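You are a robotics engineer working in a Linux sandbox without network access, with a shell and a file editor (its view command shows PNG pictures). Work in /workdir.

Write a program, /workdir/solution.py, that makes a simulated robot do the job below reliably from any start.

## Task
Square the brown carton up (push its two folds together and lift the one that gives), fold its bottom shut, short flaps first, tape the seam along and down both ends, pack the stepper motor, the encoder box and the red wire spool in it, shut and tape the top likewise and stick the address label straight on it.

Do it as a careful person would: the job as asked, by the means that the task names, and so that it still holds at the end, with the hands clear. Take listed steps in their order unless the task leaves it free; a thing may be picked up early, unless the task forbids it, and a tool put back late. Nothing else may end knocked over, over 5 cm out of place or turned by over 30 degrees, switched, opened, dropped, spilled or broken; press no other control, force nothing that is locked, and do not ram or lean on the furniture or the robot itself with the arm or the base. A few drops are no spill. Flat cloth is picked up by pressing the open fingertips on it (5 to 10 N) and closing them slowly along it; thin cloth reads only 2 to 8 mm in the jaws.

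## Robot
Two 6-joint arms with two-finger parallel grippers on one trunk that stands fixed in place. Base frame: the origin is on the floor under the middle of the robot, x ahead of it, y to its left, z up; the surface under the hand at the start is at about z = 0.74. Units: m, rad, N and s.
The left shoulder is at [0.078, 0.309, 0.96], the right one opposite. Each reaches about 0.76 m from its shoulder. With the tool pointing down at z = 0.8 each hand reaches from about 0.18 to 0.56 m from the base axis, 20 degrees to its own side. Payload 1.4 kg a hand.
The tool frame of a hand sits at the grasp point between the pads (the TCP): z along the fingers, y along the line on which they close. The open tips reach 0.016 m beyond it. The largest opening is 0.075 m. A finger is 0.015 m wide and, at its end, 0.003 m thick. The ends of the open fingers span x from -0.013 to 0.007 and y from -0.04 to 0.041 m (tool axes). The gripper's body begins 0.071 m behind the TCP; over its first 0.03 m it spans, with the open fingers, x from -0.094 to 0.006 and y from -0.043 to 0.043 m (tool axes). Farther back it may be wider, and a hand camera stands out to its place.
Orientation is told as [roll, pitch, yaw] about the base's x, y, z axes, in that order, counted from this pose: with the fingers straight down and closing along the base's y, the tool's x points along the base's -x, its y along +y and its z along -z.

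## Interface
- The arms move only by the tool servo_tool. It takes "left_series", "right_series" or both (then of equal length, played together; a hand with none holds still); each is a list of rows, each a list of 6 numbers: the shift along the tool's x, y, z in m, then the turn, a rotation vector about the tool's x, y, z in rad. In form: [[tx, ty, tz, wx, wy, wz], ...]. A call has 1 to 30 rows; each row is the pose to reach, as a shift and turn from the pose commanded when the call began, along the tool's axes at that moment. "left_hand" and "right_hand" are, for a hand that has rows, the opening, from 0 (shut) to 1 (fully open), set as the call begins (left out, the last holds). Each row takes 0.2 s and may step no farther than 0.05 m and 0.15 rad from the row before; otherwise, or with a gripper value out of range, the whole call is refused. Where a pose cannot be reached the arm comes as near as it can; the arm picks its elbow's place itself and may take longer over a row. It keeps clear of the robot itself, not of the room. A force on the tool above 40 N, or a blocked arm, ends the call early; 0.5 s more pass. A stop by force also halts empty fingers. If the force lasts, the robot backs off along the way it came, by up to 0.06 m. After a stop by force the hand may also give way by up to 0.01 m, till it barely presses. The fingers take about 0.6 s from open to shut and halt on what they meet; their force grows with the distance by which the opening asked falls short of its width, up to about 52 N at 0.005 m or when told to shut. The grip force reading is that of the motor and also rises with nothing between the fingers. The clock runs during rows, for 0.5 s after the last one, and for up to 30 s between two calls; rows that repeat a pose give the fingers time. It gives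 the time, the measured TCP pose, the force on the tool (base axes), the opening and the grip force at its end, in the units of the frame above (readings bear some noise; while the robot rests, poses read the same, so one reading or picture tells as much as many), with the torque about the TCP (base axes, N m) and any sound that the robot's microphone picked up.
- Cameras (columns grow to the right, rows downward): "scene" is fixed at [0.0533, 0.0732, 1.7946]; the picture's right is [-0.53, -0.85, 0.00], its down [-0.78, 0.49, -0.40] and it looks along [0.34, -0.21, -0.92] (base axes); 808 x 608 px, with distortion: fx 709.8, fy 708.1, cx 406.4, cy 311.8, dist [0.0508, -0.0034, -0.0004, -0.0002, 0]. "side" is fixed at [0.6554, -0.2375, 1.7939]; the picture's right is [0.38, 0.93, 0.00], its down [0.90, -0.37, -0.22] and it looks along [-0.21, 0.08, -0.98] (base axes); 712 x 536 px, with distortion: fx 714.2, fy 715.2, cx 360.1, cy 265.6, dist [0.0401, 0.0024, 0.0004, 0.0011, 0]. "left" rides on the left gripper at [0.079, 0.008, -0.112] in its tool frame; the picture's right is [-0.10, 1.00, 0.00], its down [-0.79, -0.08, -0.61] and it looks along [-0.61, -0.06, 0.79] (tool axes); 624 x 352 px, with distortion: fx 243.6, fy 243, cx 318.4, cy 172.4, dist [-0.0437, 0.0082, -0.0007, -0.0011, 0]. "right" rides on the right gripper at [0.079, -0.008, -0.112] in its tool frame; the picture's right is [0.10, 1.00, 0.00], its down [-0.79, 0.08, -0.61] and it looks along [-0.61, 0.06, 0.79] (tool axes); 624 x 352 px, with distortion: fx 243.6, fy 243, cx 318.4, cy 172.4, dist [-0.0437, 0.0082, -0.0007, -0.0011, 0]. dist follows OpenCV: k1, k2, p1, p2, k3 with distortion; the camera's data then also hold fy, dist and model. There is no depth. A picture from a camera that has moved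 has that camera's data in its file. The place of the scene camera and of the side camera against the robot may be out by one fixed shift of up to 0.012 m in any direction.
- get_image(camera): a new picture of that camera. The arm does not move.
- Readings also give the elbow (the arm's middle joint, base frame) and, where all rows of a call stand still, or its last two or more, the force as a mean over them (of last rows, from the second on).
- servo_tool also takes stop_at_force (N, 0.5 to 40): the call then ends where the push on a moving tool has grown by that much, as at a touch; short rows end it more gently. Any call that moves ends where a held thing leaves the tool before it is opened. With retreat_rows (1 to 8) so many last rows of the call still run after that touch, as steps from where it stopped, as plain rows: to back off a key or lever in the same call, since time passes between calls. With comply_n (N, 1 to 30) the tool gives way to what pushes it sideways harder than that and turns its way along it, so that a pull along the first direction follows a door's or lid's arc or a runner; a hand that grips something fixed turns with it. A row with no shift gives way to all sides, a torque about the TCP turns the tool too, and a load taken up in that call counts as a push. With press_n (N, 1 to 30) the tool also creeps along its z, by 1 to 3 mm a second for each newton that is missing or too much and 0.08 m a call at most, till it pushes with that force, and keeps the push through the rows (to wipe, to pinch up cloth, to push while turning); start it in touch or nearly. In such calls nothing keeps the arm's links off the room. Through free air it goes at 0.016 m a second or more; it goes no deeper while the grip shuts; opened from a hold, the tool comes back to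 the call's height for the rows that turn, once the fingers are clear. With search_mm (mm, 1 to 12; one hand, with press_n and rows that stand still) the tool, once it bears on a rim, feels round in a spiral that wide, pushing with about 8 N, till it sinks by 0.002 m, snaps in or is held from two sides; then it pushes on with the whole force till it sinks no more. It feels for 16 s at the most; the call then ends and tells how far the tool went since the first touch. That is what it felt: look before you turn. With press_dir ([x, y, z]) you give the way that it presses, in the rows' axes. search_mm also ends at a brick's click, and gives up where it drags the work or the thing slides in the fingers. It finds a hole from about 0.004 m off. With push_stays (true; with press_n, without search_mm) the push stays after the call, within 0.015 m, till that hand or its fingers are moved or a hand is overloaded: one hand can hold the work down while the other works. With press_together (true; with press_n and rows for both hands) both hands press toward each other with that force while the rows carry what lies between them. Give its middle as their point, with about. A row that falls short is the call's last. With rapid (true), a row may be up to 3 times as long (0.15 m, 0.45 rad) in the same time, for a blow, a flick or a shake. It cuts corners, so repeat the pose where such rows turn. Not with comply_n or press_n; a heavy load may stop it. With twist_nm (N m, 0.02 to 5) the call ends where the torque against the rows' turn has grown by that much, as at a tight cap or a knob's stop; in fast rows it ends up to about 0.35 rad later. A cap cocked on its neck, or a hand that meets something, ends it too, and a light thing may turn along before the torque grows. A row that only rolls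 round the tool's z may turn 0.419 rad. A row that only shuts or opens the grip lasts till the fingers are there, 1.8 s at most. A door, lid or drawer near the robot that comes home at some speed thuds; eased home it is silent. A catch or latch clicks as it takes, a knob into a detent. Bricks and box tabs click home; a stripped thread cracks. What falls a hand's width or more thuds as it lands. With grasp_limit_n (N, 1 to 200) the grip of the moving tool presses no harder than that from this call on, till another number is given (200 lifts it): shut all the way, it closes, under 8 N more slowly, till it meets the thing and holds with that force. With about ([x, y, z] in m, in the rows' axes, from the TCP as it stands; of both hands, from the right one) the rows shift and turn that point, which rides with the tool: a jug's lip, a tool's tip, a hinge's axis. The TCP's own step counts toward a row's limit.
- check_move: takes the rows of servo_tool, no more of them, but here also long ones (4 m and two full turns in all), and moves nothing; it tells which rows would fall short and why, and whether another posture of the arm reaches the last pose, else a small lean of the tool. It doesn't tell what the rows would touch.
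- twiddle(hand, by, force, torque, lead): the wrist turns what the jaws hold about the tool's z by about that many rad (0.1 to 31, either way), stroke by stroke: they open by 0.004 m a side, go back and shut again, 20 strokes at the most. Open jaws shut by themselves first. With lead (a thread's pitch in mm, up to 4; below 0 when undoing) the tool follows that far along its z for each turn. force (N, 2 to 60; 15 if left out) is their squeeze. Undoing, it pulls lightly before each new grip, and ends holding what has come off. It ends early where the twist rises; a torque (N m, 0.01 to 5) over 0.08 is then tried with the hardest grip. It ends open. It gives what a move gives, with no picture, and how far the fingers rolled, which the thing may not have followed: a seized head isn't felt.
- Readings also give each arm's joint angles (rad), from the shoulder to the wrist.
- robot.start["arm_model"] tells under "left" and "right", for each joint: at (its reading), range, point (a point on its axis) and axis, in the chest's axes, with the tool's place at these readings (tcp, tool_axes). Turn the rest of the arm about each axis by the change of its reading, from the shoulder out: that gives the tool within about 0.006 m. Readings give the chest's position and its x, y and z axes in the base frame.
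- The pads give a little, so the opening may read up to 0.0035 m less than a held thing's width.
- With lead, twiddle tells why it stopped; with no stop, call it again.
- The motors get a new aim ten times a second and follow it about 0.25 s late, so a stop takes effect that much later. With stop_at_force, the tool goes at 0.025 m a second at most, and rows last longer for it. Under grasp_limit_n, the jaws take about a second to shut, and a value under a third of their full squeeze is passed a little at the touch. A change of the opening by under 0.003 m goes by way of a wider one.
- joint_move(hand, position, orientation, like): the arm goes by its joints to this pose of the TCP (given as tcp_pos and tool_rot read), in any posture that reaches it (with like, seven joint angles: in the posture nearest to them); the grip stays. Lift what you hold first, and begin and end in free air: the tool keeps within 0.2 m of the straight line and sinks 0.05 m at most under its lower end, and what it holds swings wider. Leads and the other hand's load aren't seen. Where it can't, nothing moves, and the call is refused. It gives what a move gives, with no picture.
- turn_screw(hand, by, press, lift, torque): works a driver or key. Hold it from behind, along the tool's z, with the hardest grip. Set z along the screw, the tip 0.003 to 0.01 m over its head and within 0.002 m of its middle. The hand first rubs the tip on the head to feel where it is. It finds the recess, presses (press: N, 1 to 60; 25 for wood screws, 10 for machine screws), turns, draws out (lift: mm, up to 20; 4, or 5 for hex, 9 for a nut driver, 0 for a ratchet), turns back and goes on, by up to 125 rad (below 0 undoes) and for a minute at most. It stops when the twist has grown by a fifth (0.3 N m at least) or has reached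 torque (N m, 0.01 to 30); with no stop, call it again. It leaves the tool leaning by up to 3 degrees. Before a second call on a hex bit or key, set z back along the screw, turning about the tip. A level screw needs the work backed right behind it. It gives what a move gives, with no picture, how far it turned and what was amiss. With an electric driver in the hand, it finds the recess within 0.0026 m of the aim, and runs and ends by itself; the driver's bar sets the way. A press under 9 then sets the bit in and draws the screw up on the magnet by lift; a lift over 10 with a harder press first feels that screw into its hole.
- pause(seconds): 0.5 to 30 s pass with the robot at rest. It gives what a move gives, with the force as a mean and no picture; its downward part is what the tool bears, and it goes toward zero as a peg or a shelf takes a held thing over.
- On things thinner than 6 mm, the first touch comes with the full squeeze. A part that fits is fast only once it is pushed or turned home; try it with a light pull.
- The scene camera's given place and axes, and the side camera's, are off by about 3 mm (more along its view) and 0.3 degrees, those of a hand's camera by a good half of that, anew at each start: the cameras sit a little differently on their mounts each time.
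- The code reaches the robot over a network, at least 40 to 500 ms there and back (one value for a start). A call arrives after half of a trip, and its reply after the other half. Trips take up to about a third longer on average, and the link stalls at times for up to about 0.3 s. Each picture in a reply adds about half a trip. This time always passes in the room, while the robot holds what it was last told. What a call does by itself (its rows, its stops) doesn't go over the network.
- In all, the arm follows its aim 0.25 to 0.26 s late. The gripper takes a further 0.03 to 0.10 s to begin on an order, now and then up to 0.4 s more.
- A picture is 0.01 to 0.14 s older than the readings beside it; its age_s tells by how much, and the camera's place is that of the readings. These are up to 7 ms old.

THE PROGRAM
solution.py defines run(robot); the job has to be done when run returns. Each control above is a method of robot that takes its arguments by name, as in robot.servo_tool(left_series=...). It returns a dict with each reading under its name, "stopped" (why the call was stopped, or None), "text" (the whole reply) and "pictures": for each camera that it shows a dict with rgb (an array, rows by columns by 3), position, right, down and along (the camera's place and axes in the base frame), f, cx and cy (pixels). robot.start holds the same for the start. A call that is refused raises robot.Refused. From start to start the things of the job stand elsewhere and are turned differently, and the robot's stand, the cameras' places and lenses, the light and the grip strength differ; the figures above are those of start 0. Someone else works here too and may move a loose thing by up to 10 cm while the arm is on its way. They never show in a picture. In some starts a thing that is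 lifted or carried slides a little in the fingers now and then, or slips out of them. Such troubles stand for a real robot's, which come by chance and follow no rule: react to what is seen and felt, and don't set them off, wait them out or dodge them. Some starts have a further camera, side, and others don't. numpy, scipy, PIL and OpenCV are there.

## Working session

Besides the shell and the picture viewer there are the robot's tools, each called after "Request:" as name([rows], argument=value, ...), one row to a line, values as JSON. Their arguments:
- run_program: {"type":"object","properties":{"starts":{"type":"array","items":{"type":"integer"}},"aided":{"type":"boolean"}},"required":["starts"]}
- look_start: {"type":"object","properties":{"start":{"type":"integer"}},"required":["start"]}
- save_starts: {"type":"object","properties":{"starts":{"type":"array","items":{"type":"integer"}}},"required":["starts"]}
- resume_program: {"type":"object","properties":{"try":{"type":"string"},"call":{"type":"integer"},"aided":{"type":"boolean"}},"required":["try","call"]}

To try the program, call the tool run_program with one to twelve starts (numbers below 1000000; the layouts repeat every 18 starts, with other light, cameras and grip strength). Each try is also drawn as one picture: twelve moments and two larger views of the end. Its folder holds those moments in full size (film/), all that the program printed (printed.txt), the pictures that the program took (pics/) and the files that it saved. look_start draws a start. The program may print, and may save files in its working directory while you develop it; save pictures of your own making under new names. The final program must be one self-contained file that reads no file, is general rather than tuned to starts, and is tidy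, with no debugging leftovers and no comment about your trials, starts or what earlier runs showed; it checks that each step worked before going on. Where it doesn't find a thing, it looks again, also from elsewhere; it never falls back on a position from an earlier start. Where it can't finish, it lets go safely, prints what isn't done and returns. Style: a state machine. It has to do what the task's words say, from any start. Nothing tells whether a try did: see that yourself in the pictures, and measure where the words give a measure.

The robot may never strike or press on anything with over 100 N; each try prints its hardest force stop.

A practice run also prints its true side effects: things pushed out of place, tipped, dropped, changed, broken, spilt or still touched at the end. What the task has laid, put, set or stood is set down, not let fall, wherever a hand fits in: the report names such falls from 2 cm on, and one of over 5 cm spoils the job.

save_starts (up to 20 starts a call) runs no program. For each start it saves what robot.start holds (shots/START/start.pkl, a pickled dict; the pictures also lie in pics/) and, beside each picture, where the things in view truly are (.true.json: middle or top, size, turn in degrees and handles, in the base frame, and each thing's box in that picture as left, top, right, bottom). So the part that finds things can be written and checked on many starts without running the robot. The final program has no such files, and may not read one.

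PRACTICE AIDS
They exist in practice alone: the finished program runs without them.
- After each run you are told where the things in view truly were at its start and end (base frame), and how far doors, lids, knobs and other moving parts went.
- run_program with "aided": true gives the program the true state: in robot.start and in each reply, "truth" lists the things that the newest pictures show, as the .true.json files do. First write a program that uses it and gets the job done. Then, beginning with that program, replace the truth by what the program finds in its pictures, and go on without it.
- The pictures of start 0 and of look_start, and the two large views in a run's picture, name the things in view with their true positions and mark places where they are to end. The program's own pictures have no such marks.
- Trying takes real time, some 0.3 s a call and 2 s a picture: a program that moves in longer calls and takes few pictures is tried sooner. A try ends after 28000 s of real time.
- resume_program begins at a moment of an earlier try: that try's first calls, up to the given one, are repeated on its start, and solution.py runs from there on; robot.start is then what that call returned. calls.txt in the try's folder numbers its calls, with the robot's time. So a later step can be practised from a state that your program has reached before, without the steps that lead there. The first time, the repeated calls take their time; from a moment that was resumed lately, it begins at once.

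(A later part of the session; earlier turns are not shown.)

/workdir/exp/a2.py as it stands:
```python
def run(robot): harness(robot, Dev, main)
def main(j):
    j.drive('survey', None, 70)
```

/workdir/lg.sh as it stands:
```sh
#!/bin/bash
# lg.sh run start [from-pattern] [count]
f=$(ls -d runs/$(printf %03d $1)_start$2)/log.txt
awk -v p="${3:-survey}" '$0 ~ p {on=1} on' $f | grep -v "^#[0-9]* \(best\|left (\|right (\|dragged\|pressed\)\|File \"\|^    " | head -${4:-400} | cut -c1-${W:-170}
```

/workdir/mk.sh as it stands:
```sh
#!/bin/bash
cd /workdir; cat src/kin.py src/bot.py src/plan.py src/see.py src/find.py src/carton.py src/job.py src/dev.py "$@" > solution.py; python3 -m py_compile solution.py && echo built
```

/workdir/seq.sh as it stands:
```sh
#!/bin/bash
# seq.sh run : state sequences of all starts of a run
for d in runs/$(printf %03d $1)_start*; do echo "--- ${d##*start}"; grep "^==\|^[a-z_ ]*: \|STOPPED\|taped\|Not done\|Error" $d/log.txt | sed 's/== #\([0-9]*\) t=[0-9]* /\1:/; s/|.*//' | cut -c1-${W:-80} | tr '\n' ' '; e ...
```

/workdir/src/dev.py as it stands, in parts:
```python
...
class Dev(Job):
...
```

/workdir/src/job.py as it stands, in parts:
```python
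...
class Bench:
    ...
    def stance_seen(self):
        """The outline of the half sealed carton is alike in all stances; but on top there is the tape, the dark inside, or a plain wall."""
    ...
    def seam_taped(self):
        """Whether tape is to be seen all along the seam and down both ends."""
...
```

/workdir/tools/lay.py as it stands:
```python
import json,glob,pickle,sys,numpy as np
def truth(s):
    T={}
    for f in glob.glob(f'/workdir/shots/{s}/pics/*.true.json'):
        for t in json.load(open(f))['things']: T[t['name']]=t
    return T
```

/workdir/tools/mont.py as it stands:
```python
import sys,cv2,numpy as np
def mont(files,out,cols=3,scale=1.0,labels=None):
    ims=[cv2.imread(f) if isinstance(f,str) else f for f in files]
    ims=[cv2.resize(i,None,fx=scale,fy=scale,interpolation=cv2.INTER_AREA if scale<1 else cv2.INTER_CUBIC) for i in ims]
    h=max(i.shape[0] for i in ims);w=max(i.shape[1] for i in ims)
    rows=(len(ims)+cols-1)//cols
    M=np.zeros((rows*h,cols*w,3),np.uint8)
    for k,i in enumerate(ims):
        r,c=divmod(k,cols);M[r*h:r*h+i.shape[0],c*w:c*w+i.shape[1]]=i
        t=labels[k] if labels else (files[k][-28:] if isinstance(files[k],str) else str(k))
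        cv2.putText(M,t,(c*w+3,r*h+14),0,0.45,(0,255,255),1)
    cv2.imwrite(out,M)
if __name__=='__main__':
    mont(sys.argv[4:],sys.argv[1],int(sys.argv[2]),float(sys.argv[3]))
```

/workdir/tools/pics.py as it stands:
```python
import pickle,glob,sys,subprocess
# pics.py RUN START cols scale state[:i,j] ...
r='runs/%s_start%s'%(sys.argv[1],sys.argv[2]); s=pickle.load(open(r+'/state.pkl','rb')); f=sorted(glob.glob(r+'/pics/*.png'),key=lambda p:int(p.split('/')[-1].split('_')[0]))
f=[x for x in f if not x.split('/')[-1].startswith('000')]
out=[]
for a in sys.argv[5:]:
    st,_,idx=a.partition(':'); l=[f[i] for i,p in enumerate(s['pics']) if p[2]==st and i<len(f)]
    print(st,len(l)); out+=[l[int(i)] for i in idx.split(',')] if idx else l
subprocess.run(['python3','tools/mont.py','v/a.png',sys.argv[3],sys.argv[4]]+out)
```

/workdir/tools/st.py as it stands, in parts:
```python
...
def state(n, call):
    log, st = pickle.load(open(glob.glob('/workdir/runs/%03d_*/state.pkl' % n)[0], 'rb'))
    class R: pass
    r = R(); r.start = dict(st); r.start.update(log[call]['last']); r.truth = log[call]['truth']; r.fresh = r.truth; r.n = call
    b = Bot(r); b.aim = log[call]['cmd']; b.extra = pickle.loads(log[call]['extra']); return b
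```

```bash
cd /workdir && cat tools/simx.py; cat >> tools/simx.py <<'E'
Dev.stance_seen=lambda s:s.carton.stance
Dev.seam_taped=lambda s:True
E
./mk.sh exp/a2.py && time python3 tools/sim.py 3 2>&1 | tail -32 | cut -c1-200
```

```text
def _ex(s,guesses=None,sides=SIDES,**k):
    for side in sides: s.look(side, s.carton.pose()[:3,3], (.36,.4), 45, -OUT[side]*rad(60))
Dev.examine=_ex
def _ex(s,guesses=None,sides=SIDES,**k):
    if guesses: s.carton=guesses[0] if len(guesses)<4 and guesses is not s.doubts else s.carton
    for side in sides: s.look(side, s.carton.pose()[:3,3], (.36,.4), 45, -OUT[side]*rad(60))
Dev.examine=_ex
Dev.roller_note=lambda s,*a:None
Dev.label_note=lambda s,*a:None
_take=Dev.take
def _t(s,side,name,*a): Sim.W=WIDTH[name]; return _take(s,side,name,*a)
Dev.take=_t
built
== #72 t=165 fold_short
  left (-75 59 0) 0.70;  right (64 59 0) 0.70;== #81 t=191 fold_long
  pins (-82 61 0)0.78 (81 61 14)0.44 (81 62 89)0.46 0.92;== #95 t=220 fold_far
  far (10 59 0) (10 50 0) 1.00;== #100 t=236 turn
  carry (-78 77 -30) 0.73 (74 60 45) 1.00;== #108 t=255 turn
== #110 t=261 take_gun
  gun () 1.00 10;== #118 t=278 tape
  beside (-100 75 -45) 0.68 0.10 0.46;== #159 t=363 return_gun
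  gun () 1.00 10;== #166 t=379 check_seam
== #168 t=385 stand_up
  carry (-77 65 -36) 0.73 (68 69 112) 1.00;== #174 t=401 stand_up
  carry (-86 75 -24) 0.86 (70 60 104) 1.00;== #182 t=422 stand_up
== #184 t=426 flare
  left (-75 32 0) 0.70;  right (74 32 0) 0.70;== #192 t=448 pack
  take right stepper motor (94 48 0) (80 48 0) 0.79;== #209 t=483 pack
  take right encoder box (-4 24 -180) (-80 24 180) 0.46;== #226 t=520 pack
  take right red wire spool (110 4 0) (90 4 0) 0.62;== #243 t=554 pack
== #243 t=554 fold_short
  left (-75 59 0) 0.70;  right (64 59 0) 0.70;== #252 t=577 fold_long
  pins (-82 61 0)0.78 (81 61 14)0.46 (81 62 89)0.61 1.13;== #266 t=607 fold_far
  far (0 59 -20) (0 50 -20) 1.00;== #271 t=622 turn
  carry (-77 65 -36) 0.94 (82 52 40) 0.86;== #279 t=640 turn
== #281 t=645 take_gun
  gun () 1.00 0;== #289 t=661 tape
  beside (-100 61 -44) 1.00 0.10 0.23;== #330 t=745 return_gun
  gun () 1.00 10;== #337 t=761 check_seam
== #339 t=766 take_label
  label (-25 70 89) (180 70 89) 1.00;== #347 t=787 stick_label
  lay (-51 52 89) 1.00 1.00;  rub (75 19 0) 1.00;== #359 t=822 tidy
== #361 t=828 None
== #361 t=828 end
real 76 s, sim 828
real	1m17.183s
user	1m14.317s
sys	0m2.804s
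```

Request:
run_program(starts=[3,5,10], aided=true)

```text
start 3: the program crashed; ended at 156 s after 82 calls; force stops 0; side effects: none; picture: runs/047_start3/film.png
truly, at the start (base frame, m): brown carton middle [0.387, -0.095, 0.742], turned -64.0 degrees; stepper motor middle [0.44, 0.177, 0.77], turned -176.0 degrees; brown carton inside top [0.351, -0.113, 0.823], turned -64.0 degrees; encoder box middle [0.278, 0.196, 0.762], turned -15.0 degrees; red wire spool middle [0.344, 0.103, 0.759], turned -45.0 degrees; address label middle [0.588, 0.142, 0.815], turned -115.0 degrees; brown carton left bottom flap middle [0.299, -0.105, 0.748], turned to 0.0 degrees (shut 90.0, open 0.0); brown carton front bottom flap middle [0.309, -0.133, 0.742], turned to 0.0 degrees (shut 90.0, open 0.0); brown carton left wall middle [0.373, -0.068, 0.748], turned to 2.0 degrees (shut 90.0, open 0.0); brown carton left top flap middle [0.447, -0.032, 0.748], turned to 0.0 degrees (shut 90.0, open 0.0); brown carton back bottom flap middle [0.38, -0.277, 0.751], turned to 0.0 degrees (shut 90.0, open 0.0); brown carton front top flap middle [0.464, -0.057, 0.742], turned to 0.0 degrees (shut 90.0, open 0.0); brown carton back wall middle [0.458, -0.238, 0.751], turned to 178.0 degrees (shut 90.0, open 0.0); brown carton right bottom flap middle [0.397, -0.302, 0.745], turned to -0.0 degrees (shut 90.0, open 0.0); brown carton right wall middle [0.471, -0.266, 0.745], turned to 2.0 degrees (shut 90.0, open 0.0); brown carton back top flap middle [0.535, -0.2, 0.751], turned to 0.0 degrees (shut 90.0, open 0.0)
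truly, at the end (base frame, m): brown carton middle [0.416, -0.136, 0.742], turned -87.0 degrees; stepper motor middle [0.441, 0.18, 0.77], turned -179.0 degrees; brown carton inside top [0.376, -0.137, 0.823], turned -87.0 degrees; encoder box middle [0.278, 0.196, 0.762], turned -15.0 degrees; red wire spool middle [0.285, 0.064, 0.759], turned 60.0 degrees; address label middle [0.588, 0.142, 0.815], turned -115.0 degrees; brown carton back wall middle [0.417, -0.166, 0.902], turned to 101.1 degrees (shut 90.0, open 0.0); brown carton back bottom flap middle [0.331, -0.17, 0.902], turned to 0.0 degrees (shut 90.0, open 0.0); brown carton back top flap middle [0.503, -0.162, 0.902], turned to 0.0 degrees (shut 90.0, open 0.0); brown carton right wall middle [0.422, -0.263, 0.822], turned to 78.9 degrees (shut 90.0, open 0.0); brown carton right bottom flap middle [0.339, -0.266, 0.822], turned to 0.0 degrees (shut 90.0, open 0.0); brown carton right top flap middle [0.504, -0.259, 0.822], turned to -0.0 degrees (shut 90.0, open 0.0); brown carton left wall middle [0.411, -0.039, 0.823], turned to 78.9 degrees (shut 90.0, open 0.0); brown carton left bottom flap middle [0.329, -0.044, 0.822], turned to 1.1 degrees (shut 90.0, open 0.0); brown carton left top flap middle [0.494, -0.035, 0.823], turned to -0.0 degrees (shut 90.0, open 0.0); brown carton front bottom flap middle [0.33, -0.14, 0.742], turned to 0.4 degrees (shut 90.0, open 0.0)
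truly, parts that move: brown carton left bottom flap turns from 90 (shut) to 0 (open) degrees: 0 at the start, 0 to 1.1 on the way, 1.1 at the end; brown carton front bottom flap turns from 90 (shut) to 0 (open) degrees: 0 at the start, 0 to 0.4 on the way, 0.4 at the end; brown carton left wall turns from 90 (shut) to 0 (open) degrees: 2 at the start, 2 to 135 on the way, 78.9 at the end; brown carton left top flap turns from 90 (shut) to 0 (open) degrees: 0 at the start, 0 to 0 on the way, -0 at the end; brown carton back bottom flap turns from 90 (shut) to 0 (open) degrees: 0 at the start, 0 to 0 on the way, 0 at the end; brown carton front top flap turns from 90 (shut) to 0 (open) degrees: 0 at the start, 0 to 0.1 on the way, 0.1 at the end; brown carton back wall turns from 90 (shut) to 0 (open) degrees: 178 at the start, 45 to 178 on the way, 101.1 at the end; brown carton right bottom flap turns from 90 (shut) to 0 (open) degrees: -0 at the start, -0 to 0.1 on the way, 0 at the end
FAILED
Traceback (most recent call last):
  File "solution.py", line 2096, in run
    def run(robot): harness(robot, Dev, main)
                    ~~~~~~~^^^^^^^^^^^^^^^^^^
  File "solution.py", line 2064, in harness
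    finally: mark('end'); print('real %.0f s, sim %.0f' % (time.time() - t0, b.now['t']))
             ~~~~^^^^^^^
  File "solution.py", line 2057, in mark
    rec.saves.append((rec.n, tag, pickle.dumps(({k: plain(v) for k, v in job.__dict__.items() if k not in ('bot', 'eyes', 'mark')}, (b.flaws, {k: tuple(v) for k, v in b.holding.items()}), b.sent, b.now if 'pictures' not in b.now else {k: v for k, v in b.now.items() if k != 'pictures'}, job.eyes.errors, job.eyes.doubt, job.eyes.cast))))
                                  ~~~~~~~~~~~~^^^^^^^^^^^^^^^^^^^^^^^^^^^^^^^^^^^^^^^^^^^^^^^^^^^^^^^^^^^^^^^^^^^^^^^^^^^^^^^^^^^^^^^^^^^^^^^^^^^^^^^^^^^^^^^^^^^^^^^^^^^^^^^^^^^^^^^^^^^^^^^^^^^^^^^^^^^^^^^^^^^^^^^^^^^^^^^^^^^^^^^^^^^^^^^^^^^^^^^^^^^^^^^^^^^^^^^^^^^^^^^^^^^^^^^^^^^^^^^^^^^^^^^^^^^^^^^^^^^^^^^^^^^^^^^^^^^^^^^^^^^^^^^^^
_pickle.PicklingError: Can't pickle <class '<run_path>.View'>: import of module '<run_path>' failed

start 5: the program crashed; ended at 183 s after 82 calls; force stops 0; side effects: none; picture: runs/047_start5/film.png
truly, at the start (base frame, m): brown carton middle [0.48, -0.173, 0.742], turned -96.0 degrees; stepper motor middle [0.556, 0.174, 0.77], turned -166.0 degrees; brown carton inside top [0.441, -0.169, 0.823], turned -96.0 degrees; encoder box middle [0.445, 0.126, 0.762], turned -138.0 degrees; red wire spool middle [0.588, 0.006, 0.759], turned -85.0 degrees; address label middle [0.7, 0.055, 0.815], turned -89.0 degrees; brown carton front bottom flap middle [0.394, -0.164, 0.742], turned to 0.0 degrees (shut 90.0, open 0.0); brown carton back bottom flap middle [0.377, -0.323, 0.751], turned to 0.0 degrees (shut 90.0, open 0.0); brown carton left bottom flap middle [0.401, -0.134, 0.748], turned to 0.0 degrees (shut 90.0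, open 0.0); brown carton right bottom flap middle [0.377, -0.353, 0.745], turned to -0.0 degrees (shut 90.0, open 0.0); brown carton back wall middle [0.463, -0.332, 0.751], turned to 178.0 degrees (shut 90.0, open 0.0); brown carton left wall middle [0.483, -0.143, 0.748], turned to 2.0 degrees (shut 90.0, open 0.0); brown carton left top flap middle [0.565, -0.152, 0.748], turned to 0.0 degrees (shut 90.0, open 0.0); brown carton front top flap middle [0.566, -0.183, 0.742], turned to 0.0 degrees (shut 90.0, open 0.0); brown carton back top flap middle [0.548, -0.342, 0.751], turned to 0.0 degrees (shut 90.0, open 0.0)
truly, at the end (base frame, m): brown carton middle [0.451, -0.177, 0.742], turned -89.0 degrees; stepper motor middle [0.556, 0.174, 0.77], turned -166.0 degrees; brown carton inside top [0.411, -0.178, 0.823], turned -89.0 degrees; encoder box middle [0.44, 0.138, 0.762], turned -137.0 degrees; red wire spool middle [0.354, 0.128, 0.759], turned -34.0 degrees; address label middle [0.7, 0.055, 0.815], turned -89.0 degrees; brown carton back wall middle [0.452, -0.207, 0.903], turned to 100.6 degrees (shut 90.0, open 0.0); brown carton back bottom flap middle [0.365, -0.209, 0.903], turned to 0.0 degrees (shut 90.0, open 0.0); brown carton back top flap middle [0.538, -0.205, 0.903], turned to 0.0 degrees (shut 90.0, open 0.0); brown carton right wall middle [0.454, -0.304, 0.822], turned to 79.4 degrees (shut 90.0, open 0.0); brown carton right bottom flap middle [0.372, -0.306, 0.822], turned to 0.0 degrees (shut 90.0, open 0.0); brown carton right top flap middle [0.537, -0.302, 0.822], turned to -0.0 degrees (shut 90.0, open 0.0); brown carton left wall middle [0.448, -0.08, 0.823], turned to 79.4 degrees (shut 90.0, open 0.0); brown carton left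 bottom flap middle [0.366, -0.082, 0.823], turned to 0.0 degrees (shut 90.0, open 0.0); brown carton left top flap middle [0.531, -0.078, 0.823], turned to 0.0 degrees (shut 90.0, open 0.0); brown carton front bottom flap middle [0.365, -0.18, 0.742], turned to 0.4 degrees (shut 90.0, open 0.0)
truly, parts that move: brown carton front bottom flap turns from 90 (shut) to 0 (open) degrees: 0 at the start, 0 to 0.4 on the way, 0.4 at the end; brown carton back bottom flap turns from 90 (shut) to 0 (open) degrees: 0 at the start, 0 to 0 on the way, 0 at the end; brown carton left bottom flap turns from 90 (shut) to 0 (open) degrees: 0 at the start, 0 to 0 on the way, 0 at the end; brown carton right bottom flap turns from 90 (shut) to 0 (open) degrees: -0 at the start, -0 to -0 on the way, 0 at the end; brown carton back wall turns from 90 (shut) to 0 (open) degrees: 178 at the start, 45 to 178 on the way, 100.6 at the end; brown carton left wall turns from 90 (shut) to 0 (open) degrees: 2 at the start, 2 to 135 on the way, 79.4 at the end; brown carton left top flap turns from 90 (shut) to 0 (open) degrees: 0 at the start, 0 to 0 on the way, 0 at the end; brown carton front top flap turns from 90 (shut) to 0 (open) degrees: 0 at the start, 0 to 0.1 on the way, 0.1 at the end
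FAILED
Traceback (most recent call last):
  File "solution.py", line 2096, in run
    def run(robot): harness(robot, Dev, main)
                    ~~~~~~~^^^^^^^^^^^^^^^^^^
  File "solution.py", line 2064, in harness
    finally: mark('end'); print('real %.0f s, sim %.0f' % (time.time() - t0, b.now['t']))
             ~~~~^^^^^^^
  File "solution.py", line 2057, in mark
    rec.saves.append((rec.n, tag, pickle.dumps(({k: plain(v) for k, v in job.__dict__.items() if k not in ('bot', 'eyes', 'mark')}, (b.flaws, {k: tuple(v) for k, v in b.holding.items()}), b.sent, b.now if 'pictures' not in b.now else {k: v for k, v in b.now.items() if k != 'pictures'}, job.eyes.errors, job.eyes.doubt, job.eyes.cast))))
                                  ~~~~~~~~~~~~^^^^^^^^^^^^^^^^^^^^^^^^^^^^^^^^^^^^^^^^^^^^^^^^^^^^^^^^^^^^^^^^^^^^^^^^^^^^^^^^^^^^^^^^^^^^^^^^^^^^^^^^^^^^^^^^^^^^^^^^^^^^^^^^^^^^^^^^^^^^^^^^^^^^^^^^^^^^^^^^^^^^^^^^^^^^^^^^^^^^^^^^^^^^^^^^^^^^^^^^^^^^^^^^^^^^^^^^^^^^^^^^^^^^^^^^^^^^^^^^^^^^^^^^^^^^^^^^^^^^^^^^^^^^^^^^^^^^^^^^^^^^^^^^^
_pickle.PicklingError: Can't pickle <class '<run_path>.View'>: import of module '<run_path>' failed

start 10: the program crashed; ended at 169 s after 83 calls; force stops 0; side effects: none; picture: runs/047_start10/film.png
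truly, at the start (base frame, m): brown carton middle [0.45, -0.11, 0.742], turned -90.0 degrees; stepper motor middle [0.615, 0.005, 0.77], turned -65.0 degrees; brown carton inside top [0.41, -0.11, 0.823], turned -90.0 degrees; encoder box middle [0.308, 0.22, 0.762], turned 65.0 degrees; red wire spool middle [0.505, 0.165, 0.759], turned 92.0 degrees; address label middle [0.575, 0.145, 0.815], turned -90.0 degrees; brown carton left bottom flap middle [0.368, -0.08, 0.748], turned to 0.0 degrees (shut 90.0, open 0.0); brown carton front bottom flap middle [0.364, -0.11, 0.742], turned to 0.0 degrees (shut 90.0, open 0.0); brown carton left wall middle [0.45, -0.08, 0.748], turned to 2.0 degrees (shut 90.0, open 0.0); brown carton back bottom flap middle [0.364, -0.27, 0.751], turned to 0.0 degrees (shut 90.0, open 0.0); brown carton right bottom flap middle [0.368, -0.3, 0.745], turned to -0.0 degrees (shut 90.0, open 0.0); brown carton back wall middle [0.45, -0.27, 0.751], turned to 178.0 degrees (shut 90.0, open 0.0); brown carton left top flap middle [0.532, -0.08, 0.748], turned to 0.0 degrees (shut 90.0, open 0.0); brown carton front top flap middle [0.536, -0.11, 0.742], turned to 0.0 degrees (shut 90.0, open 0.0); brown carton right wall middle [0.45, -0.3, 0.745], turned to 2.0 degrees (shut 90.0, open 0.0); brown carton back top flap middle [0.536, -0.27, 0.751], turned to 0.0 degrees (shut 90.0, open 0.0)
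truly, at the end (base frame, m): brown carton middle [0.411, -0.135, 0.742], turned -87.0 degrees; stepper motor middle [0.391, 0.182, 0.77], turned -76.0 degrees; brown carton inside top [0.372, -0.137, 0.823], turned -87.0 degrees; encoder box middle [0.308, 0.22, 0.762], turned 65.0 degrees; red wire spool middle [0.505, 0.165, 0.759], turned 92.0 degrees; address label middle [0.575, 0.145, 0.815], turned -90.0 degrees; brown carton back wall middle [0.413, -0.164, 0.903], turned to 100.6 degrees (shut 90.0, open 0.0); brown carton back bottom flap middle [0.326, -0.168, 0.904], turned to -1.2 degrees (shut 90.0, open 0.0); brown carton back top flap middle [0.499, -0.16, 0.903], turned to -0.0 degrees (shut 90.0, open 0.0); brown carton right wall middle [0.417, -0.261, 0.822], turned to 79.4 degrees (shut 90.0, open 0.0); brown carton right bottom flap middle [0.335, -0.265, 0.822], turned to -0.0 degrees (shut 90.0, open 0.0); brown carton right top flap middle [0.5, -0.257, 0.822], turned to -0.0 degrees (shut 90.0, open 0.0); brown carton left wall middle [0.407, -0.038, 0.823], turned to 79.4 degrees (shut 90.0, open 0.0); brown carton left bottom flap middle [0.325, -0.046, 0.822], turned to 5.7 degrees (shut 90.0, open 0.0); brown carton left top flap middle [0.489, -0.034, 0.823], turned to -0.0 degrees (shut 90.0, open 0.0); brown carton front bottom flap middle [0.325, -0.139, 0.742], turned to 0.6 degrees (shut 90.0, open 0.0)
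truly, parts that move: brown carton left bottom flap turns from 90 (shut) to 0 (open) degrees: 0 at the start, 0 to 23.5 on the way, 5.7 at the end; brown carton front bottom flap turns from 90 (shut) to 0 (open) degrees: 0 at the start, 0 to 0.6 on the way, 0.6 at the end; brown carton left wall turns from 90 (shut) to 0 (open) degrees: 2 at the start, 2 to 135 on the way, 79.4 at the end; brown carton back bottom flap turns from 90 (shut) to 0 (open) degrees: 0 at the start, -3.9 to 0 on the way, -1.2 at the end; brown carton right bottom flap turns from 90 (shut) to 0 (open) degrees: -0 at the start, -0 to -0 on the way, -0 at the end; brown carton back wall turns from 90 (shut) to 0 (open) degrees: 178 at the start, 45 to 178 on the way, 100.6 at the end; brown carton left top flap turns from 90 (shut) to 0 (open) degrees: 0 at the start, 0 to 0 on the way, -0 at the end; brown carton front top flap turns from 90 (shut) to 0 (open) degrees: 0 at the start, 0 to 0.1 on the way, 0.1 at the end
FAILED
Traceback (most recent call last):
  File "solution.py", line 2096, in run
    def run(robot): harness(robot, Dev, main)
                    ~~~~~~~^^^^^^^^^^^^^^^^^^
  File "solution.py", line 2064, in harness
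    finally: mark('end'); print('real %.0f s, sim %.0f' % (time.time() - t0, b.now['t']))
             ~~~~^^^^^^^
  File "solution.py", line 2057, in mark
    rec.saves.append((rec.n, tag, pickle.dumps(({k: plain(v) for k, v in job.__dict__.items() if k not in ('bot', 'eyes', 'mark')}, (b.flaws, {k: tuple(v) for k, v in b.holding.items()}), b.sent, b.now if 'pictures' not in b.now else {k: v for k, v in b.now.items() if k != 'pictures'}, job.eyes.errors, job.eyes.doubt, job.eyes.cast))))
                                  ~~~~~~~~~~~~^^^^^^^^^^^^^^^^^^^^^^^^^^^^^^^^^^^^^^^^^^^^^^^^^^^^^^^^^^^^^^^^^^^^^^^^^^^^^^^^^^^^^^^^^^^^^^^^^^^^^^^^^^^^^^^^^^^^^^^^^^^^^^^^^^^^^^^^^^^^^^^^^^^^^^^^^^^^^^^^^^^^^^^^^^^^^^^^^^^^^^^^^^^^^^^^^^^^^^^^^^^^^^^^^^^^^^^^^^^^^^^^^^^^^^^^^^^^^^^^^^^^^^^^^^^^^^^^^^^^^^^^^^^^^^^^^^^^^^^^^^^^^^^^^
_pickle.PicklingError: Can't pickle <class '<run_path>.View'>: import of module '<run_path>' failed
```

```bash
cd /workdir && sed -i "s/if k not in ('bot', 'eyes', 'mark')}/if k not in ('bot', 'eyes', 'mark', 'views')}/" src/dev.py && ./mk.sh exp/a2.py
```

```text
built
```

Request:
run_program(starts=[3,5,10], aided=true)

```text
start 3: the program ran to its end; ended at 759 s after 356 calls; force stops 0; side effects: none; picture: runs/048_start3/film.png
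truly, at the start (base frame, m): brown carton middle [0.387, -0.095, 0.742], turned -64.0 degrees; stepper motor middle [0.44, 0.177, 0.77], turned -176.0 degrees; brown carton inside top [0.351, -0.113, 0.823], turned -64.0 degrees; encoder box middle [0.278, 0.196, 0.762], turned -15.0 degrees; red wire spool middle [0.344, 0.103, 0.759], turned -45.0 degrees; address label middle [0.588, 0.142, 0.815], turned -115.0 degrees; brown carton left bottom flap middle [0.299, -0.105, 0.748], turned to 0.0 degrees (shut 90.0, open 0.0); brown carton front bottom flap middle [0.309, -0.133, 0.742], turned to 0.0 degrees (shut 90.0, open 0.0); brown carton left wall middle [0.373, -0.068, 0.748], turned to 2.0 degrees (shut 90.0, open 0.0); brown carton left top flap middle [0.447, -0.032, 0.748], turned to 0.0 degrees (shut 90.0, open 0.0); brown carton back bottom flap middle [0.38, -0.277, 0.751], turned to 0.0 degrees (shut 90.0, open 0.0); brown carton front top flap middle [0.464, -0.057, 0.742], turned to 0.0 degrees (shut 90.0, open 0.0); brown carton back wall middle [0.458, -0.238, 0.751], turned to 178.0 degrees (shut 90.0, open 0.0); brown carton right bottom flap middle [0.397, -0.302, 0.745], turned to -0.0 degrees (shut 90.0, open 0.0); brown carton right wall middle [0.471, -0.266, 0.745], turned to 2.0 degrees (shut 90.0, open 0.0); brown carton back top flap middle [0.535, -0.2, 0.751], turned to 0.0 degrees (shut 90.0, open 0.0)
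truly, at the end (base frame, m): brown carton middle [0.512, -0.15, 0.787], turned -88.0 degrees; stepper motor middle [0.424, -0.083, 0.777], turned 172.0 degrees; brown carton inside top [0.43, -0.153, 0.748], turned -88.0 degrees; encoder box middle [0.278, 0.196, 0.762], turned -15.0 degrees; red wire spool middle [0.305, 0.065, 0.759], turned 21.0 degrees; address label middle [0.588, 0.142, 0.815], turned -115.0 degrees; brown carton right top flap middle [0.435, -0.289, 0.862], turned to -36.7 degrees (shut 90.0, open 0.0); red tape gun middle [0.466, -0.521, 0.769], turned 20.0 degrees; brown carton right wall middle [0.434, -0.265, 0.787], turned to 89.8 degrees (shut 90.0, open 0.0); brown carton back top flap middle [0.349, -0.156, 0.874], turned to 1.2 degrees (shut 90.0, open 0.0); brown carton right bottom flap middle [0.432, -0.224, 0.746], turned to 89.9 degrees (shut 90.0, open 0.0); brown carton back wall middle [0.348, -0.156, 0.787], turned to 90.2 degrees (shut 90.0, open 0.0); brown carton front top flap middle [0.512, -0.15, 0.874], turned to 0.4 degrees (shut 90.0, open 0.0); brown carton back bottom flap middle [0.389, -0.154, 0.742], turned to 90.1 degrees (shut 90.0, open 0.0)
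truly, parts that move: brown carton left bottom flap turns from 90 (shut) to 0 (open) degrees: 0 at the start, 0 to 128.6 on the way, 89.9 at the end; brown carton front bottom flap turns from 90 (shut) to 0 (open) degrees: 0 at the start, -1.5 to 90.3 on the way, 90.2 at the end; brown carton left wall turns from 90 (shut) to 0 (open) degrees: 2 at the start, 2 to 135 on the way, 89.8 at the end; brown carton left top flap turns from 90 (shut) to 0 (open) degrees: 0 at the start, -51.7 to 0 on the way, -24.2 at the end; brown carton back bottom flap turns from 90 (shut) to 0 (open) degrees: 0 at the start, -1.5 to 90.3 on the way, 90.1 at the end; brown carton front top flap turns from 90 (shut) to 0 (open) degrees: 0 at the start, -4.3 to 1.8 on the way, 0.4 at the end; brown carton back wall turns from 90 (shut) to 0 (open) degrees: 178 at the start, 45 to 178 on the way, 90.2 at the end; brown carton right bottom flap turns from 90 (shut) to 0 (open) degrees: -0 at the start, -0 to 140.1 on the way, 89.9 at the end

start 5: the program ran to its end; ended at 671 s after 267 calls; force stops 2, the hardest at 40 N; side effects: none; picture: runs/048_start5/film.png
truly, at the start (base frame, m): brown carton middle [0.48, -0.173, 0.742], turned -96.0 degrees; stepper motor middle [0.556, 0.174, 0.77], turned -166.0 degrees; brown carton inside top [0.441, -0.169, 0.823], turned -96.0 degrees; encoder box middle [0.445, 0.126, 0.762], turned -138.0 degrees; red wire spool middle [0.588, 0.006, 0.759], turned -85.0 degrees; address label middle [0.7, 0.055, 0.815], turned -89.0 degrees; brown carton front bottom flap middle [0.394, -0.164, 0.742], turned to 0.0 degrees (shut 90.0, open 0.0); brown carton back bottom flap middle [0.377, -0.323, 0.751], turned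 to 0.0 degrees (shut 90.0, open 0.0); brown carton left bottom flap middle [0.401, -0.134, 0.748], turned to 0.0 degrees (shut 90.0, open 0.0); brown carton right bottom flap middle [0.377, -0.353, 0.745], turned to -0.0 degrees (shut 90.0, open 0.0); brown carton back wall middle [0.463, -0.332, 0.751], turned to 178.0 degrees (shut 90.0, open 0.0); brown carton left wall middle [0.483, -0.143, 0.748], turned to 2.0 degrees (shut 90.0, open 0.0); brown carton left top flap middle [0.565, -0.152, 0.748], turned to 0.0 degrees (shut 90.0, open 0.0); brown carton front top flap middle [0.566, -0.183, 0.742], turned to 0.0 degrees (shut 90.0, open 0.0); brown carton back top flap middle [0.548, -0.342, 0.751], turned to 0.0 degrees (shut 90.0, open 0.0)
truly, at the end (base frame, m): brown carton middle [0.377, -0.216, 0.866], turned -54.0 degrees; stepper motor middle [0.556, 0.174, 0.77], turned -166.0 degrees; brown carton inside top [0.443, -0.168, 0.906], turned -54.0 degrees; encoder box middle [0.445, 0.126, 0.762], turned -138.0 degrees; red wire spool middle [0.36, 0.126, 0.759], turned -35.0 degrees; address label middle [0.7, 0.055, 0.815], turned -89.0 degrees; brown carton front bottom flap middle [0.403, -0.197, 0.937], turned to 52.8 degrees (shut 90.0, open 0.0); brown carton right bottom flap middle [0.485, -0.226, 0.91], turned to 87.4 degrees (shut 90.0, open 0.0); brown carton right wall middle [0.509, -0.259, 0.866], turned to 89.8 degrees (shut 90.0, open 0.0); brown carton front top flap middle [0.378, -0.215, 0.78], turned to 1.4 degrees (shut 90.0, open 0.0); red tape gun middle [0.564, -0.57, 0.769], turned 25.0 degrees; brown carton right top flap middle [0.509, -0.259, 0.784], turned to -0.0 degrees (shut 90.0, open 0.0); brown carton back bottom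 flap middle [0.484, -0.139, 0.937], turned to 52.7 degrees (shut 90.0, open 0.0); brown carton left bottom flap middle [0.402, -0.11, 0.91], turned to 87.4 degrees (shut 90.0, open 0.0); brown carton left wall middle [0.378, -0.077, 0.866], turned to 89.8 degrees (shut 90.0, open 0.0)
truly, parts that move: brown carton front bottom flap turns from 90 (shut) to 0 (open) degrees: 0 at the start, 0 to 90.3 on the way, 52.8 at the end; brown carton back bottom flap turns from 90 (shut) to 0 (open) degrees: 0 at the start, -1.1 to 90.3 on the way, 52.7 at the end; brown carton left bottom flap turns from 90 (shut) to 0 (open) degrees: 0 at the start, 0 to 132.5 on the way, 87.4 at the end; brown carton right bottom flap turns from 90 (shut) to 0 (open) degrees: -0 at the start, -0 to 142.3 on the way, 87.4 at the end; brown carton back wall turns from 90 (shut) to 0 (open) degrees: 178 at the start, 45 to 178 on the way, 90.2 at the end; brown carton left wall turns from 90 (shut) to 0 (open) degrees: 2 at the start, 2 to 135 on the way, 89.8 at the end; brown carton left top flap turns from 90 (shut) to 0 (open) degrees: 0 at the start, 0 to 0 on the way, 0 at the end; brown carton front top flap turns from 90 (shut) to 0 (open) degrees: 0 at the start, -1.7 to 1.9 on the way, 1.4 at the end

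start 10: the program ran to its end; ended at 1158 s after 578 calls; force stops 0; side effects: none; picture: runs/048_start10/film.png
truly, at the start (base frame, m): brown carton middle [0.45, -0.11, 0.742], turned -90.0 degrees; stepper motor middle [0.615, 0.005, 0.77], turned -65.0 degrees; brown carton inside top [0.41, -0.11, 0.823], turned -90.0 degrees; encoder box middle [0.308, 0.22, 0.762], turned 65.0 degrees; red wire spool middle [0.505, 0.165, 0.759], turned 92.0 degrees; address label middle [0.575, 0.145, 0.815], turned -90.0 degrees; brown carton left bottom flap middle [0.368, -0.08, 0.748], turned to 0.0 degrees (shut 90.0, open 0.0); brown carton front bottom flap middle [0.364, -0.11, 0.742], turned to 0.0 degrees (shut 90.0, open 0.0); brown carton left wall middle [0.45, -0.08, 0.748], turned to 2.0 degrees (shut 90.0, open 0.0); brown carton back bottom flap middle [0.364, -0.27, 0.751], turned to 0.0 degrees (shut 90.0, open 0.0); brown carton right bottom flap middle [0.368, -0.3, 0.745], turned to -0.0 degrees (shut 90.0, open 0.0); brown carton back wall middle [0.45, -0.27, 0.751], turned to 178.0 degrees (shut 90.0, open 0.0); brown carton left top flap middle [0.532, -0.08, 0.748], turned to 0.0 degrees (shut 90.0, open 0.0); brown carton front top flap middle [0.536, -0.11, 0.742], turned to 0.0 degrees (shut 90.0, open 0.0); brown carton right wall middle [0.45, -0.3, 0.745], turned to 2.0 degrees (shut 90.0, open 0.0); brown carton back top flap middle [0.536, -0.27, 0.751], turned to 0.0 degrees (shut 90.0, open 0.0)
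truly, at the end (base frame, m): brown carton middle [0.419, 0.005, 0.787], turned -39.0 degrees; stepper motor middle [0.31, -0.021, 0.777], turned -52.0 degrees; brown carton inside top [0.367, -0.059, 0.748], turned -39.0 degrees; encoder box middle [0.414, -0.108, 0.77], turned -30.0 degrees; red wire spool middle [0.357, -0.056, 0.764], turned 157.0 degrees; address label middle [0.374, -0.016, 0.835], turned -129.0 degrees; red tape gun middle [0.508, -0.513, 0.769], turned 10.0 degrees; brown carton back wall middle [0.314, -0.121, 0.787], turned to 89.3 degrees (shut 90.0, open 0.0); brown carton back top flap middle [0.34, -0.089, 0.833], turned to 90.1 degrees (shut 90.0, open 0.0)
truly, parts that move: brown carton left bottom flap turns from 90 (shut) to 0 (open) degrees: 0 at the start, 0 to 135.7 on the way, 89.7 at the end; brown carton front bottom flap turns from 90 (shut) to 0 (open) degrees: 0 at the start, 0 to 90.3 on the way, 90 at the end; brown carton left wall turns from 90 (shut) to 0 (open) degrees: 2 at the start, 2 to 135 on the way, 90.7 at the end; brown carton back bottom flap turns from 90 (shut) to 0 (open) degrees: 0 at the start, 0 to 90.3 on the way, 90 at the end; brown carton right bottom flap turns from 90 (shut) to 0 (open) degrees: -0 at the start, -0 to 138.3 on the way, 89.7 at the end; brown carton back wall turns from 90 (shut) to 0 (open) degrees: 178 at the start, 45 to 178 on the way, 89.3 at the end; brown carton left top flap turns from 90 (shut) to 0 (open) degrees: 0 at the start, -49.3 to 113.8 on the way, 90 at the end; brown carton front top flap turns from 90 (shut) to 0 (open) degrees: 0 at the start, -2.1 to 90.3 on the way, 90.2 at the end
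```

```bash
cd /workdir && ./seq.sh 048; for s in 3 5 10; do echo "-- $s"; grep -n "RECOVER\|STOPPED\|NOTE\|: the\|: a \|taped\| seam \| top \| seen \|Error\|TROUBLE" runs/048_start$s/log.txt | cut -d'|' -f1 | cut -d: -f2- | cut -c1-150 | head -50; done
```

```text
--- 10

-- 3
#30 STOPPED in row 14 (left hand): the held thing left the tool; t
make_room: a move ended early: stopped in row 14 (left hand): the held thing left the tool; the commanded pose is now the measured one
#30 RECOVER 
#94 seen 0 False 
fold_far: the near flap is not held flat
#117 RECOVER 
#210 NOTE heard: snap
#210 taped 13 0 1 
#223 seam left 21 [90, 93, 93, 94, 95, 95, 94, 97, 99, 99, 102, 102, 106, 106, 108, 109, 110, 110, 111, 110, 108] 
#223 seam left 4 [115, 114, 115, 113] 
#225 seam right 4 [74, 72, 73, 72] 
#269 NOTE heard: snap
#269 taped 13 0 1 
#286 seam left 21 [96, 96, 97, 97, 97, 97, 98, 98, 99, 99, 100, 102, 102, 104, 104, 105, 107, 108, 108, 109, 109] 
#286 seam left 4 [95, 94, 91, 91] 
#289 seam right 4 [81, 80, 79, 75] 
#299 top 0.800 0.000 0.126 0.370 0.414 
#309 top 1.000 0.027 0.349 0.736 1.117 
#340 NOTE right hand out of reach, approached as far as the arm can: row 9 (row 9: the arm would meet the robot's body; short by 0.009 m and 0.0 rad)
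pack: a move ended early: out of reach
#340 RECOVER 
#352 NOTE right hand out of reach, approached as far as the arm can: row 8 (row 8: the arm would meet the robot's body; short by 0.008 m and 0.087 rad
pack: a move ended early: out of reach
#352 RECOVER 
TOO MUCH TROUBLE
-- 5
#74 STOPPED in row 7 (left hand): the force on the tool passed its
#82 STOPPED in row 6 (right hand): the force on the tool passed it
#98 seen 0 False 
#167 STOPPED in row 4 (left hand): the arm was blocked (hand on som
tape: a move ended early: stopped in row 4 (left hand): the arm was blocked (hand on something outside); the commanded pose is now the measured one
#167 RECOVER 
#197 STOPPED in row 4 (left hand): the arm was blocked (hand on som
tape: a move ended early: stopped in row 4 (left hand): the arm was blocked (hand on something outside); the commanded pose is now the measured one
#197 RECOVER 
#227 STOPPED in row 4 (left hand): the arm was blocked (hand on som
tape: a move ended early: stopped in row 4 (left hand): the arm was blocked (hand on something outside); the commanded pose is now the measured one
#227 RECOVER 
#257 STOPPED in row 4 (left hand): the arm was blocked (hand on som
tape: a move ended early: stopped in row 4 (left hand): the arm was blocked (hand on something outside); the commanded pose is now the measured one
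#257 RECOVER 
TOO MUCH TROUBLE
-- 10
#97 seen 0 False 
#167 NOTE heard: snap
#178 NOTE heard: snap
#178 taped 3 1 1 
#211 NOTE heard: snap
#211 taped 2 0 1 
#265 NOTE heard: snap
#265 taped 13 0 1 
#278 seam left 21 [93, 95, 95, 95, 95, 96, 92, 96, 97, 99, 100, 103, 103, 108, 111, 113, 113, 117, 114, 116, 115] 
#278 seam left 4 [133, 131, 131, 131] 
#280 seam right 4 [62, 62, 62, 63] 
Not done: the tape still shows a gap.
#290 top 1.000 0.000 0.168 0.226 0.272 
#300 top 1.000 0.050 0.317 0.810 1.168 
#457 NOTE heard: snap
#457 taped 17 2 1 
#490 NOTE heard: snap
#490 taped 16 2 1 
#523 NOTE heard: snap
#523 taped 18 2 1 
#535 seam left 21 [93, 96, 96, 96, 97, 98, 98, 102, 106, 108, 109, 112, 114, 117, 116, 117, 114, 115, 114, 112, 111] 
#535 seam left 4 [119, 120, 120, 119] 
#537 seam right 4 [100, 101, 99, 98] ./seq.sh: line 3: printf: 048: invalid octal number
grep: runs/004_start10/log.txt: No such file or directory
```

View /workdir/runs/048_start10/film.png

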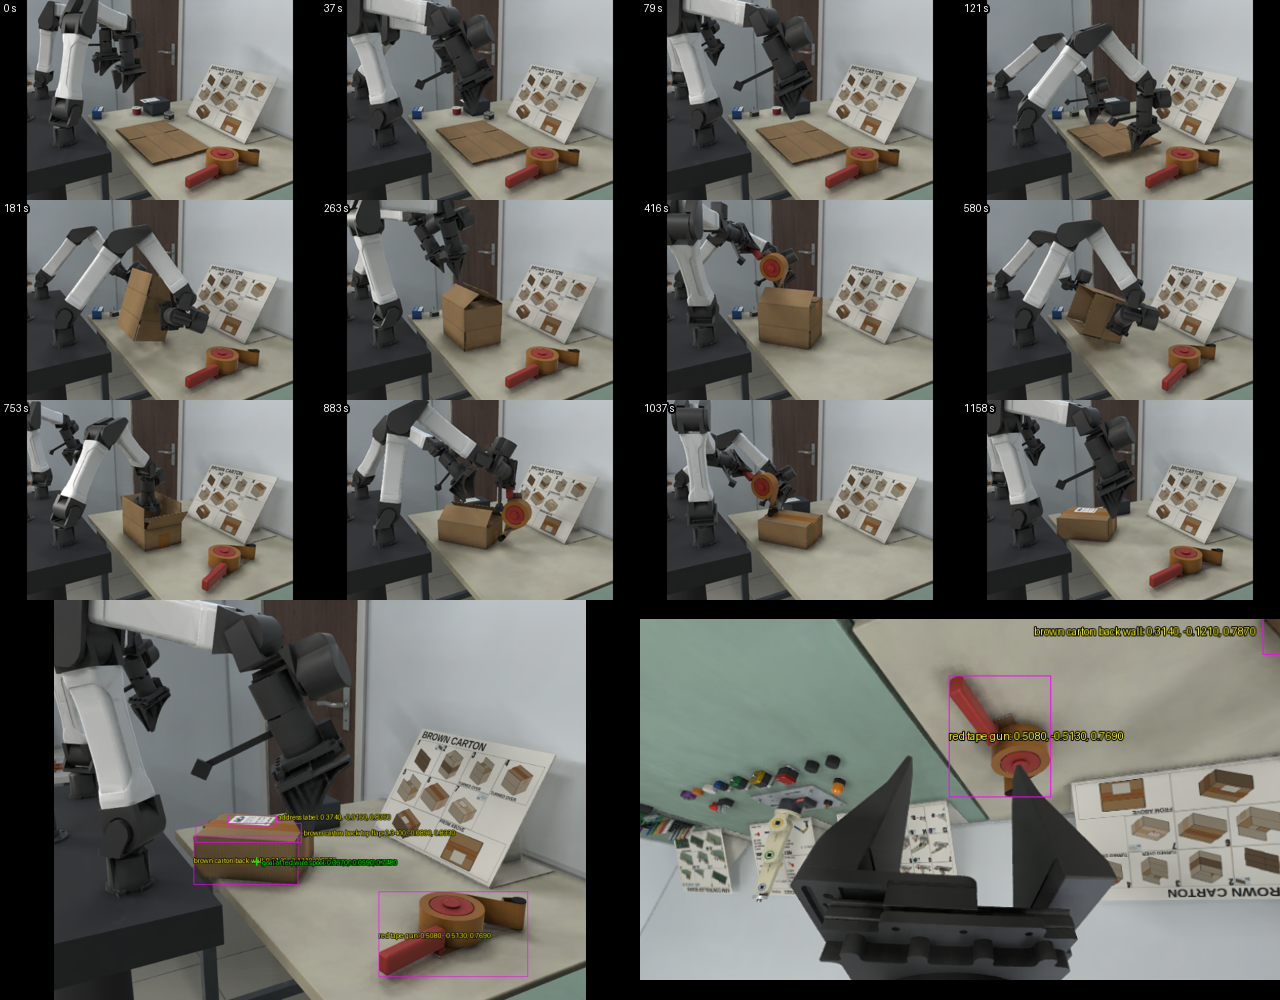

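```bash
cd /workdir && sed -i 's/\$1/$((10#$1))/' seq.sh lg.sh; cat seq.sh lg.sh | head -12; f=runs/048_start10/log.txt; grep -n "" $f | awk -F: '{ $1=""; print }' | grep "^ #1[5-7][0-9] " | cut -c2-175 | head -40
```

```text
#!/bin/bash
# seq.sh run : state sequences of all starts of a run
for d in runs/$(printf %03d $((10#$1)))_start*; do echo "--- ${d##*start}"; grep "^==\|^[a-z_ ]*: \|STOPPED\|taped\|Not done\|Error" $d/log.txt | sed 's/== #\([0-9]*\) t=[0-9]* /\1:/; s/|.*//' | cut -c1-${W:-80} | tr '\n' ' '; echo; done
#!/bin/bash
# lg.sh run start [from-pattern] [count]
f=$(ls -d runs/$(printf %03d $((10#$1)))_start$2)/log.txt
awk -v p="${3:-survey}" '$0 ~ p {on=1} on' $f | grep -v "^#[0-9]* \(best\|left (\|right (\|dragged\|pressed\)\|File \"\|^    " | head -${4:-400} | cut -c1-${W:-170}
#152 roll aim -156,-55 lean 86 at -153,1,-57 F -8,-5,-1 err 6,-1,-4 |C362,-203,866 y-52 t90 bb 50 fb 52 lb 88 rb 88 rw 88 
#155 held |l 420,-147,917 lag -44,55,-94 F -1,0,15 |r 555,-281,1049 lag 8,-1,37 F 1,-2,-4 |C362,-202,866 y-52 t90 bb 90 fb 90 lb 90 rb 90 rw 88 
#156 roll aim -120,-55 lean 86 at -123,0,-53 F -5,1,-4 err 4,-1,-2 |=
#157 roll aim -126,-35 lean 86 at -125,3,-40 F 0,3,-9 err 2,-1,-2 |=
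#158 roll aim -126,-12 lean 86 at -125,5,-13 F -3,1,-6 err 3,-1,-2 rip|=
#159 roll aim -126,28 lean 86 at -127,-2,32 F -4,-4,0 err 6,-2,-4 |=
#160 roll aim -103,28 lean 85 at -99,-1,24 F -6,-6,0 err 5,-1,-3 |=
#161 roll aim -103,16 lean 84 at -103,-2,16 F -2,0,4 err 6,-2,-1 |=
#162 roll aim -70,16 lean 80 at -87,0,15 F -6,-2,8 err 5,-3,1 |=
#162 beside (-100 68 -45) 1.000 0.097 0.443 |l 420,-147,916 lag -43,55,-94 F 0,-1,13 |r 494,-205,1124 lag -18,4,-44 F 5,-4,8 |=
#165 beside |l 420,-56,917 lag -7,27,-78 F 6,-1,14 |r 494,-203,1124 lag -18,2,-44 F 1,0,5 |C360,-204,866 y-52 t90 bb 90 fb 53 lb 90 rb 90 rw 88 
#166 roll aim -20,16 lean 75 at -26,-1,17 F -1,-1,6 err 4,-3,0 |=
#167 NOTE heard  snap
#167 roll aim 20,16 lean 66 at 22,2,17 F -2,-1,3 err 4,-2,-1 snap|=
#168 roll aim 60,16 lean 55 at 59,6,16 F -2,1,4 err 4,-2,0 |=
#169 roll aim 90,16 lean 46 at 85,5,15 F -3,2,5 err 3,0,-1 |C360,-204,866 y-52 t90 bb 90 fb 52 lb 90 rb 90 rw 88 
#170 roll aim 100,16 lean 42 at 99,4,17 F -4,3,-2 err 4,0,-2 |=
#171 roll aim 108,16 lean 36 at 129,-11,1 F -1,0,-2 err 5,-1,-3 |=
#172 roll aim 112,14 lean 36 at 125,-6,-2 F 2,-2,-3 err 6,-1,-4 |=
#173 roll aim 126,-12 lean 28 at 116,3,-5 F 3,0,-3 err 6,1,-4 rip|C369,-213,866 y-51 t90 bb 90 fb 52 lb 90 rb 90 rw 92 
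#174 roll aim 126,-26 lean 28 at 116,3,-21 F 5,0,-2 err 6,0,-4 |=
#175 roll aim 126,-41 lean 28 at 117,2,-39 F 4,2,-2 err 6,0,-4 rip|C370,-213,866 y-51 t90 bb 90 fb 52 lb 90 rb 90 rw 92 
#176 roll aim 126,-55 lean 28 at 117,0,-54 F 8,1,-2 err 6,1,-4 |=
#177 roll aim 126,-52 lean 42 at 116,-2,-57 F 9,-4,-6 err 6,0,-5 |=
#178 NOTE heard  snap
#178 roll aim 126,-52 lean 52 at 117,-2,-53 F 7,-5,-6 err 7,-1,-4 snap|=
#178 taped 3 1 1 |l 422,-55,917 lag -9,26,-79 F 1,-1,14 |r 311,26,1029 lag 10,-15,16 F -1,8,-6 |=
#179 roll aim -200,60 lean 80 at -200,-4,55 F 6,3,-12 err 6,-3,-6 |C370,-213,866 y-51 t90 bb 90 fb 50 lb 90 rb 90 rw 92 
```

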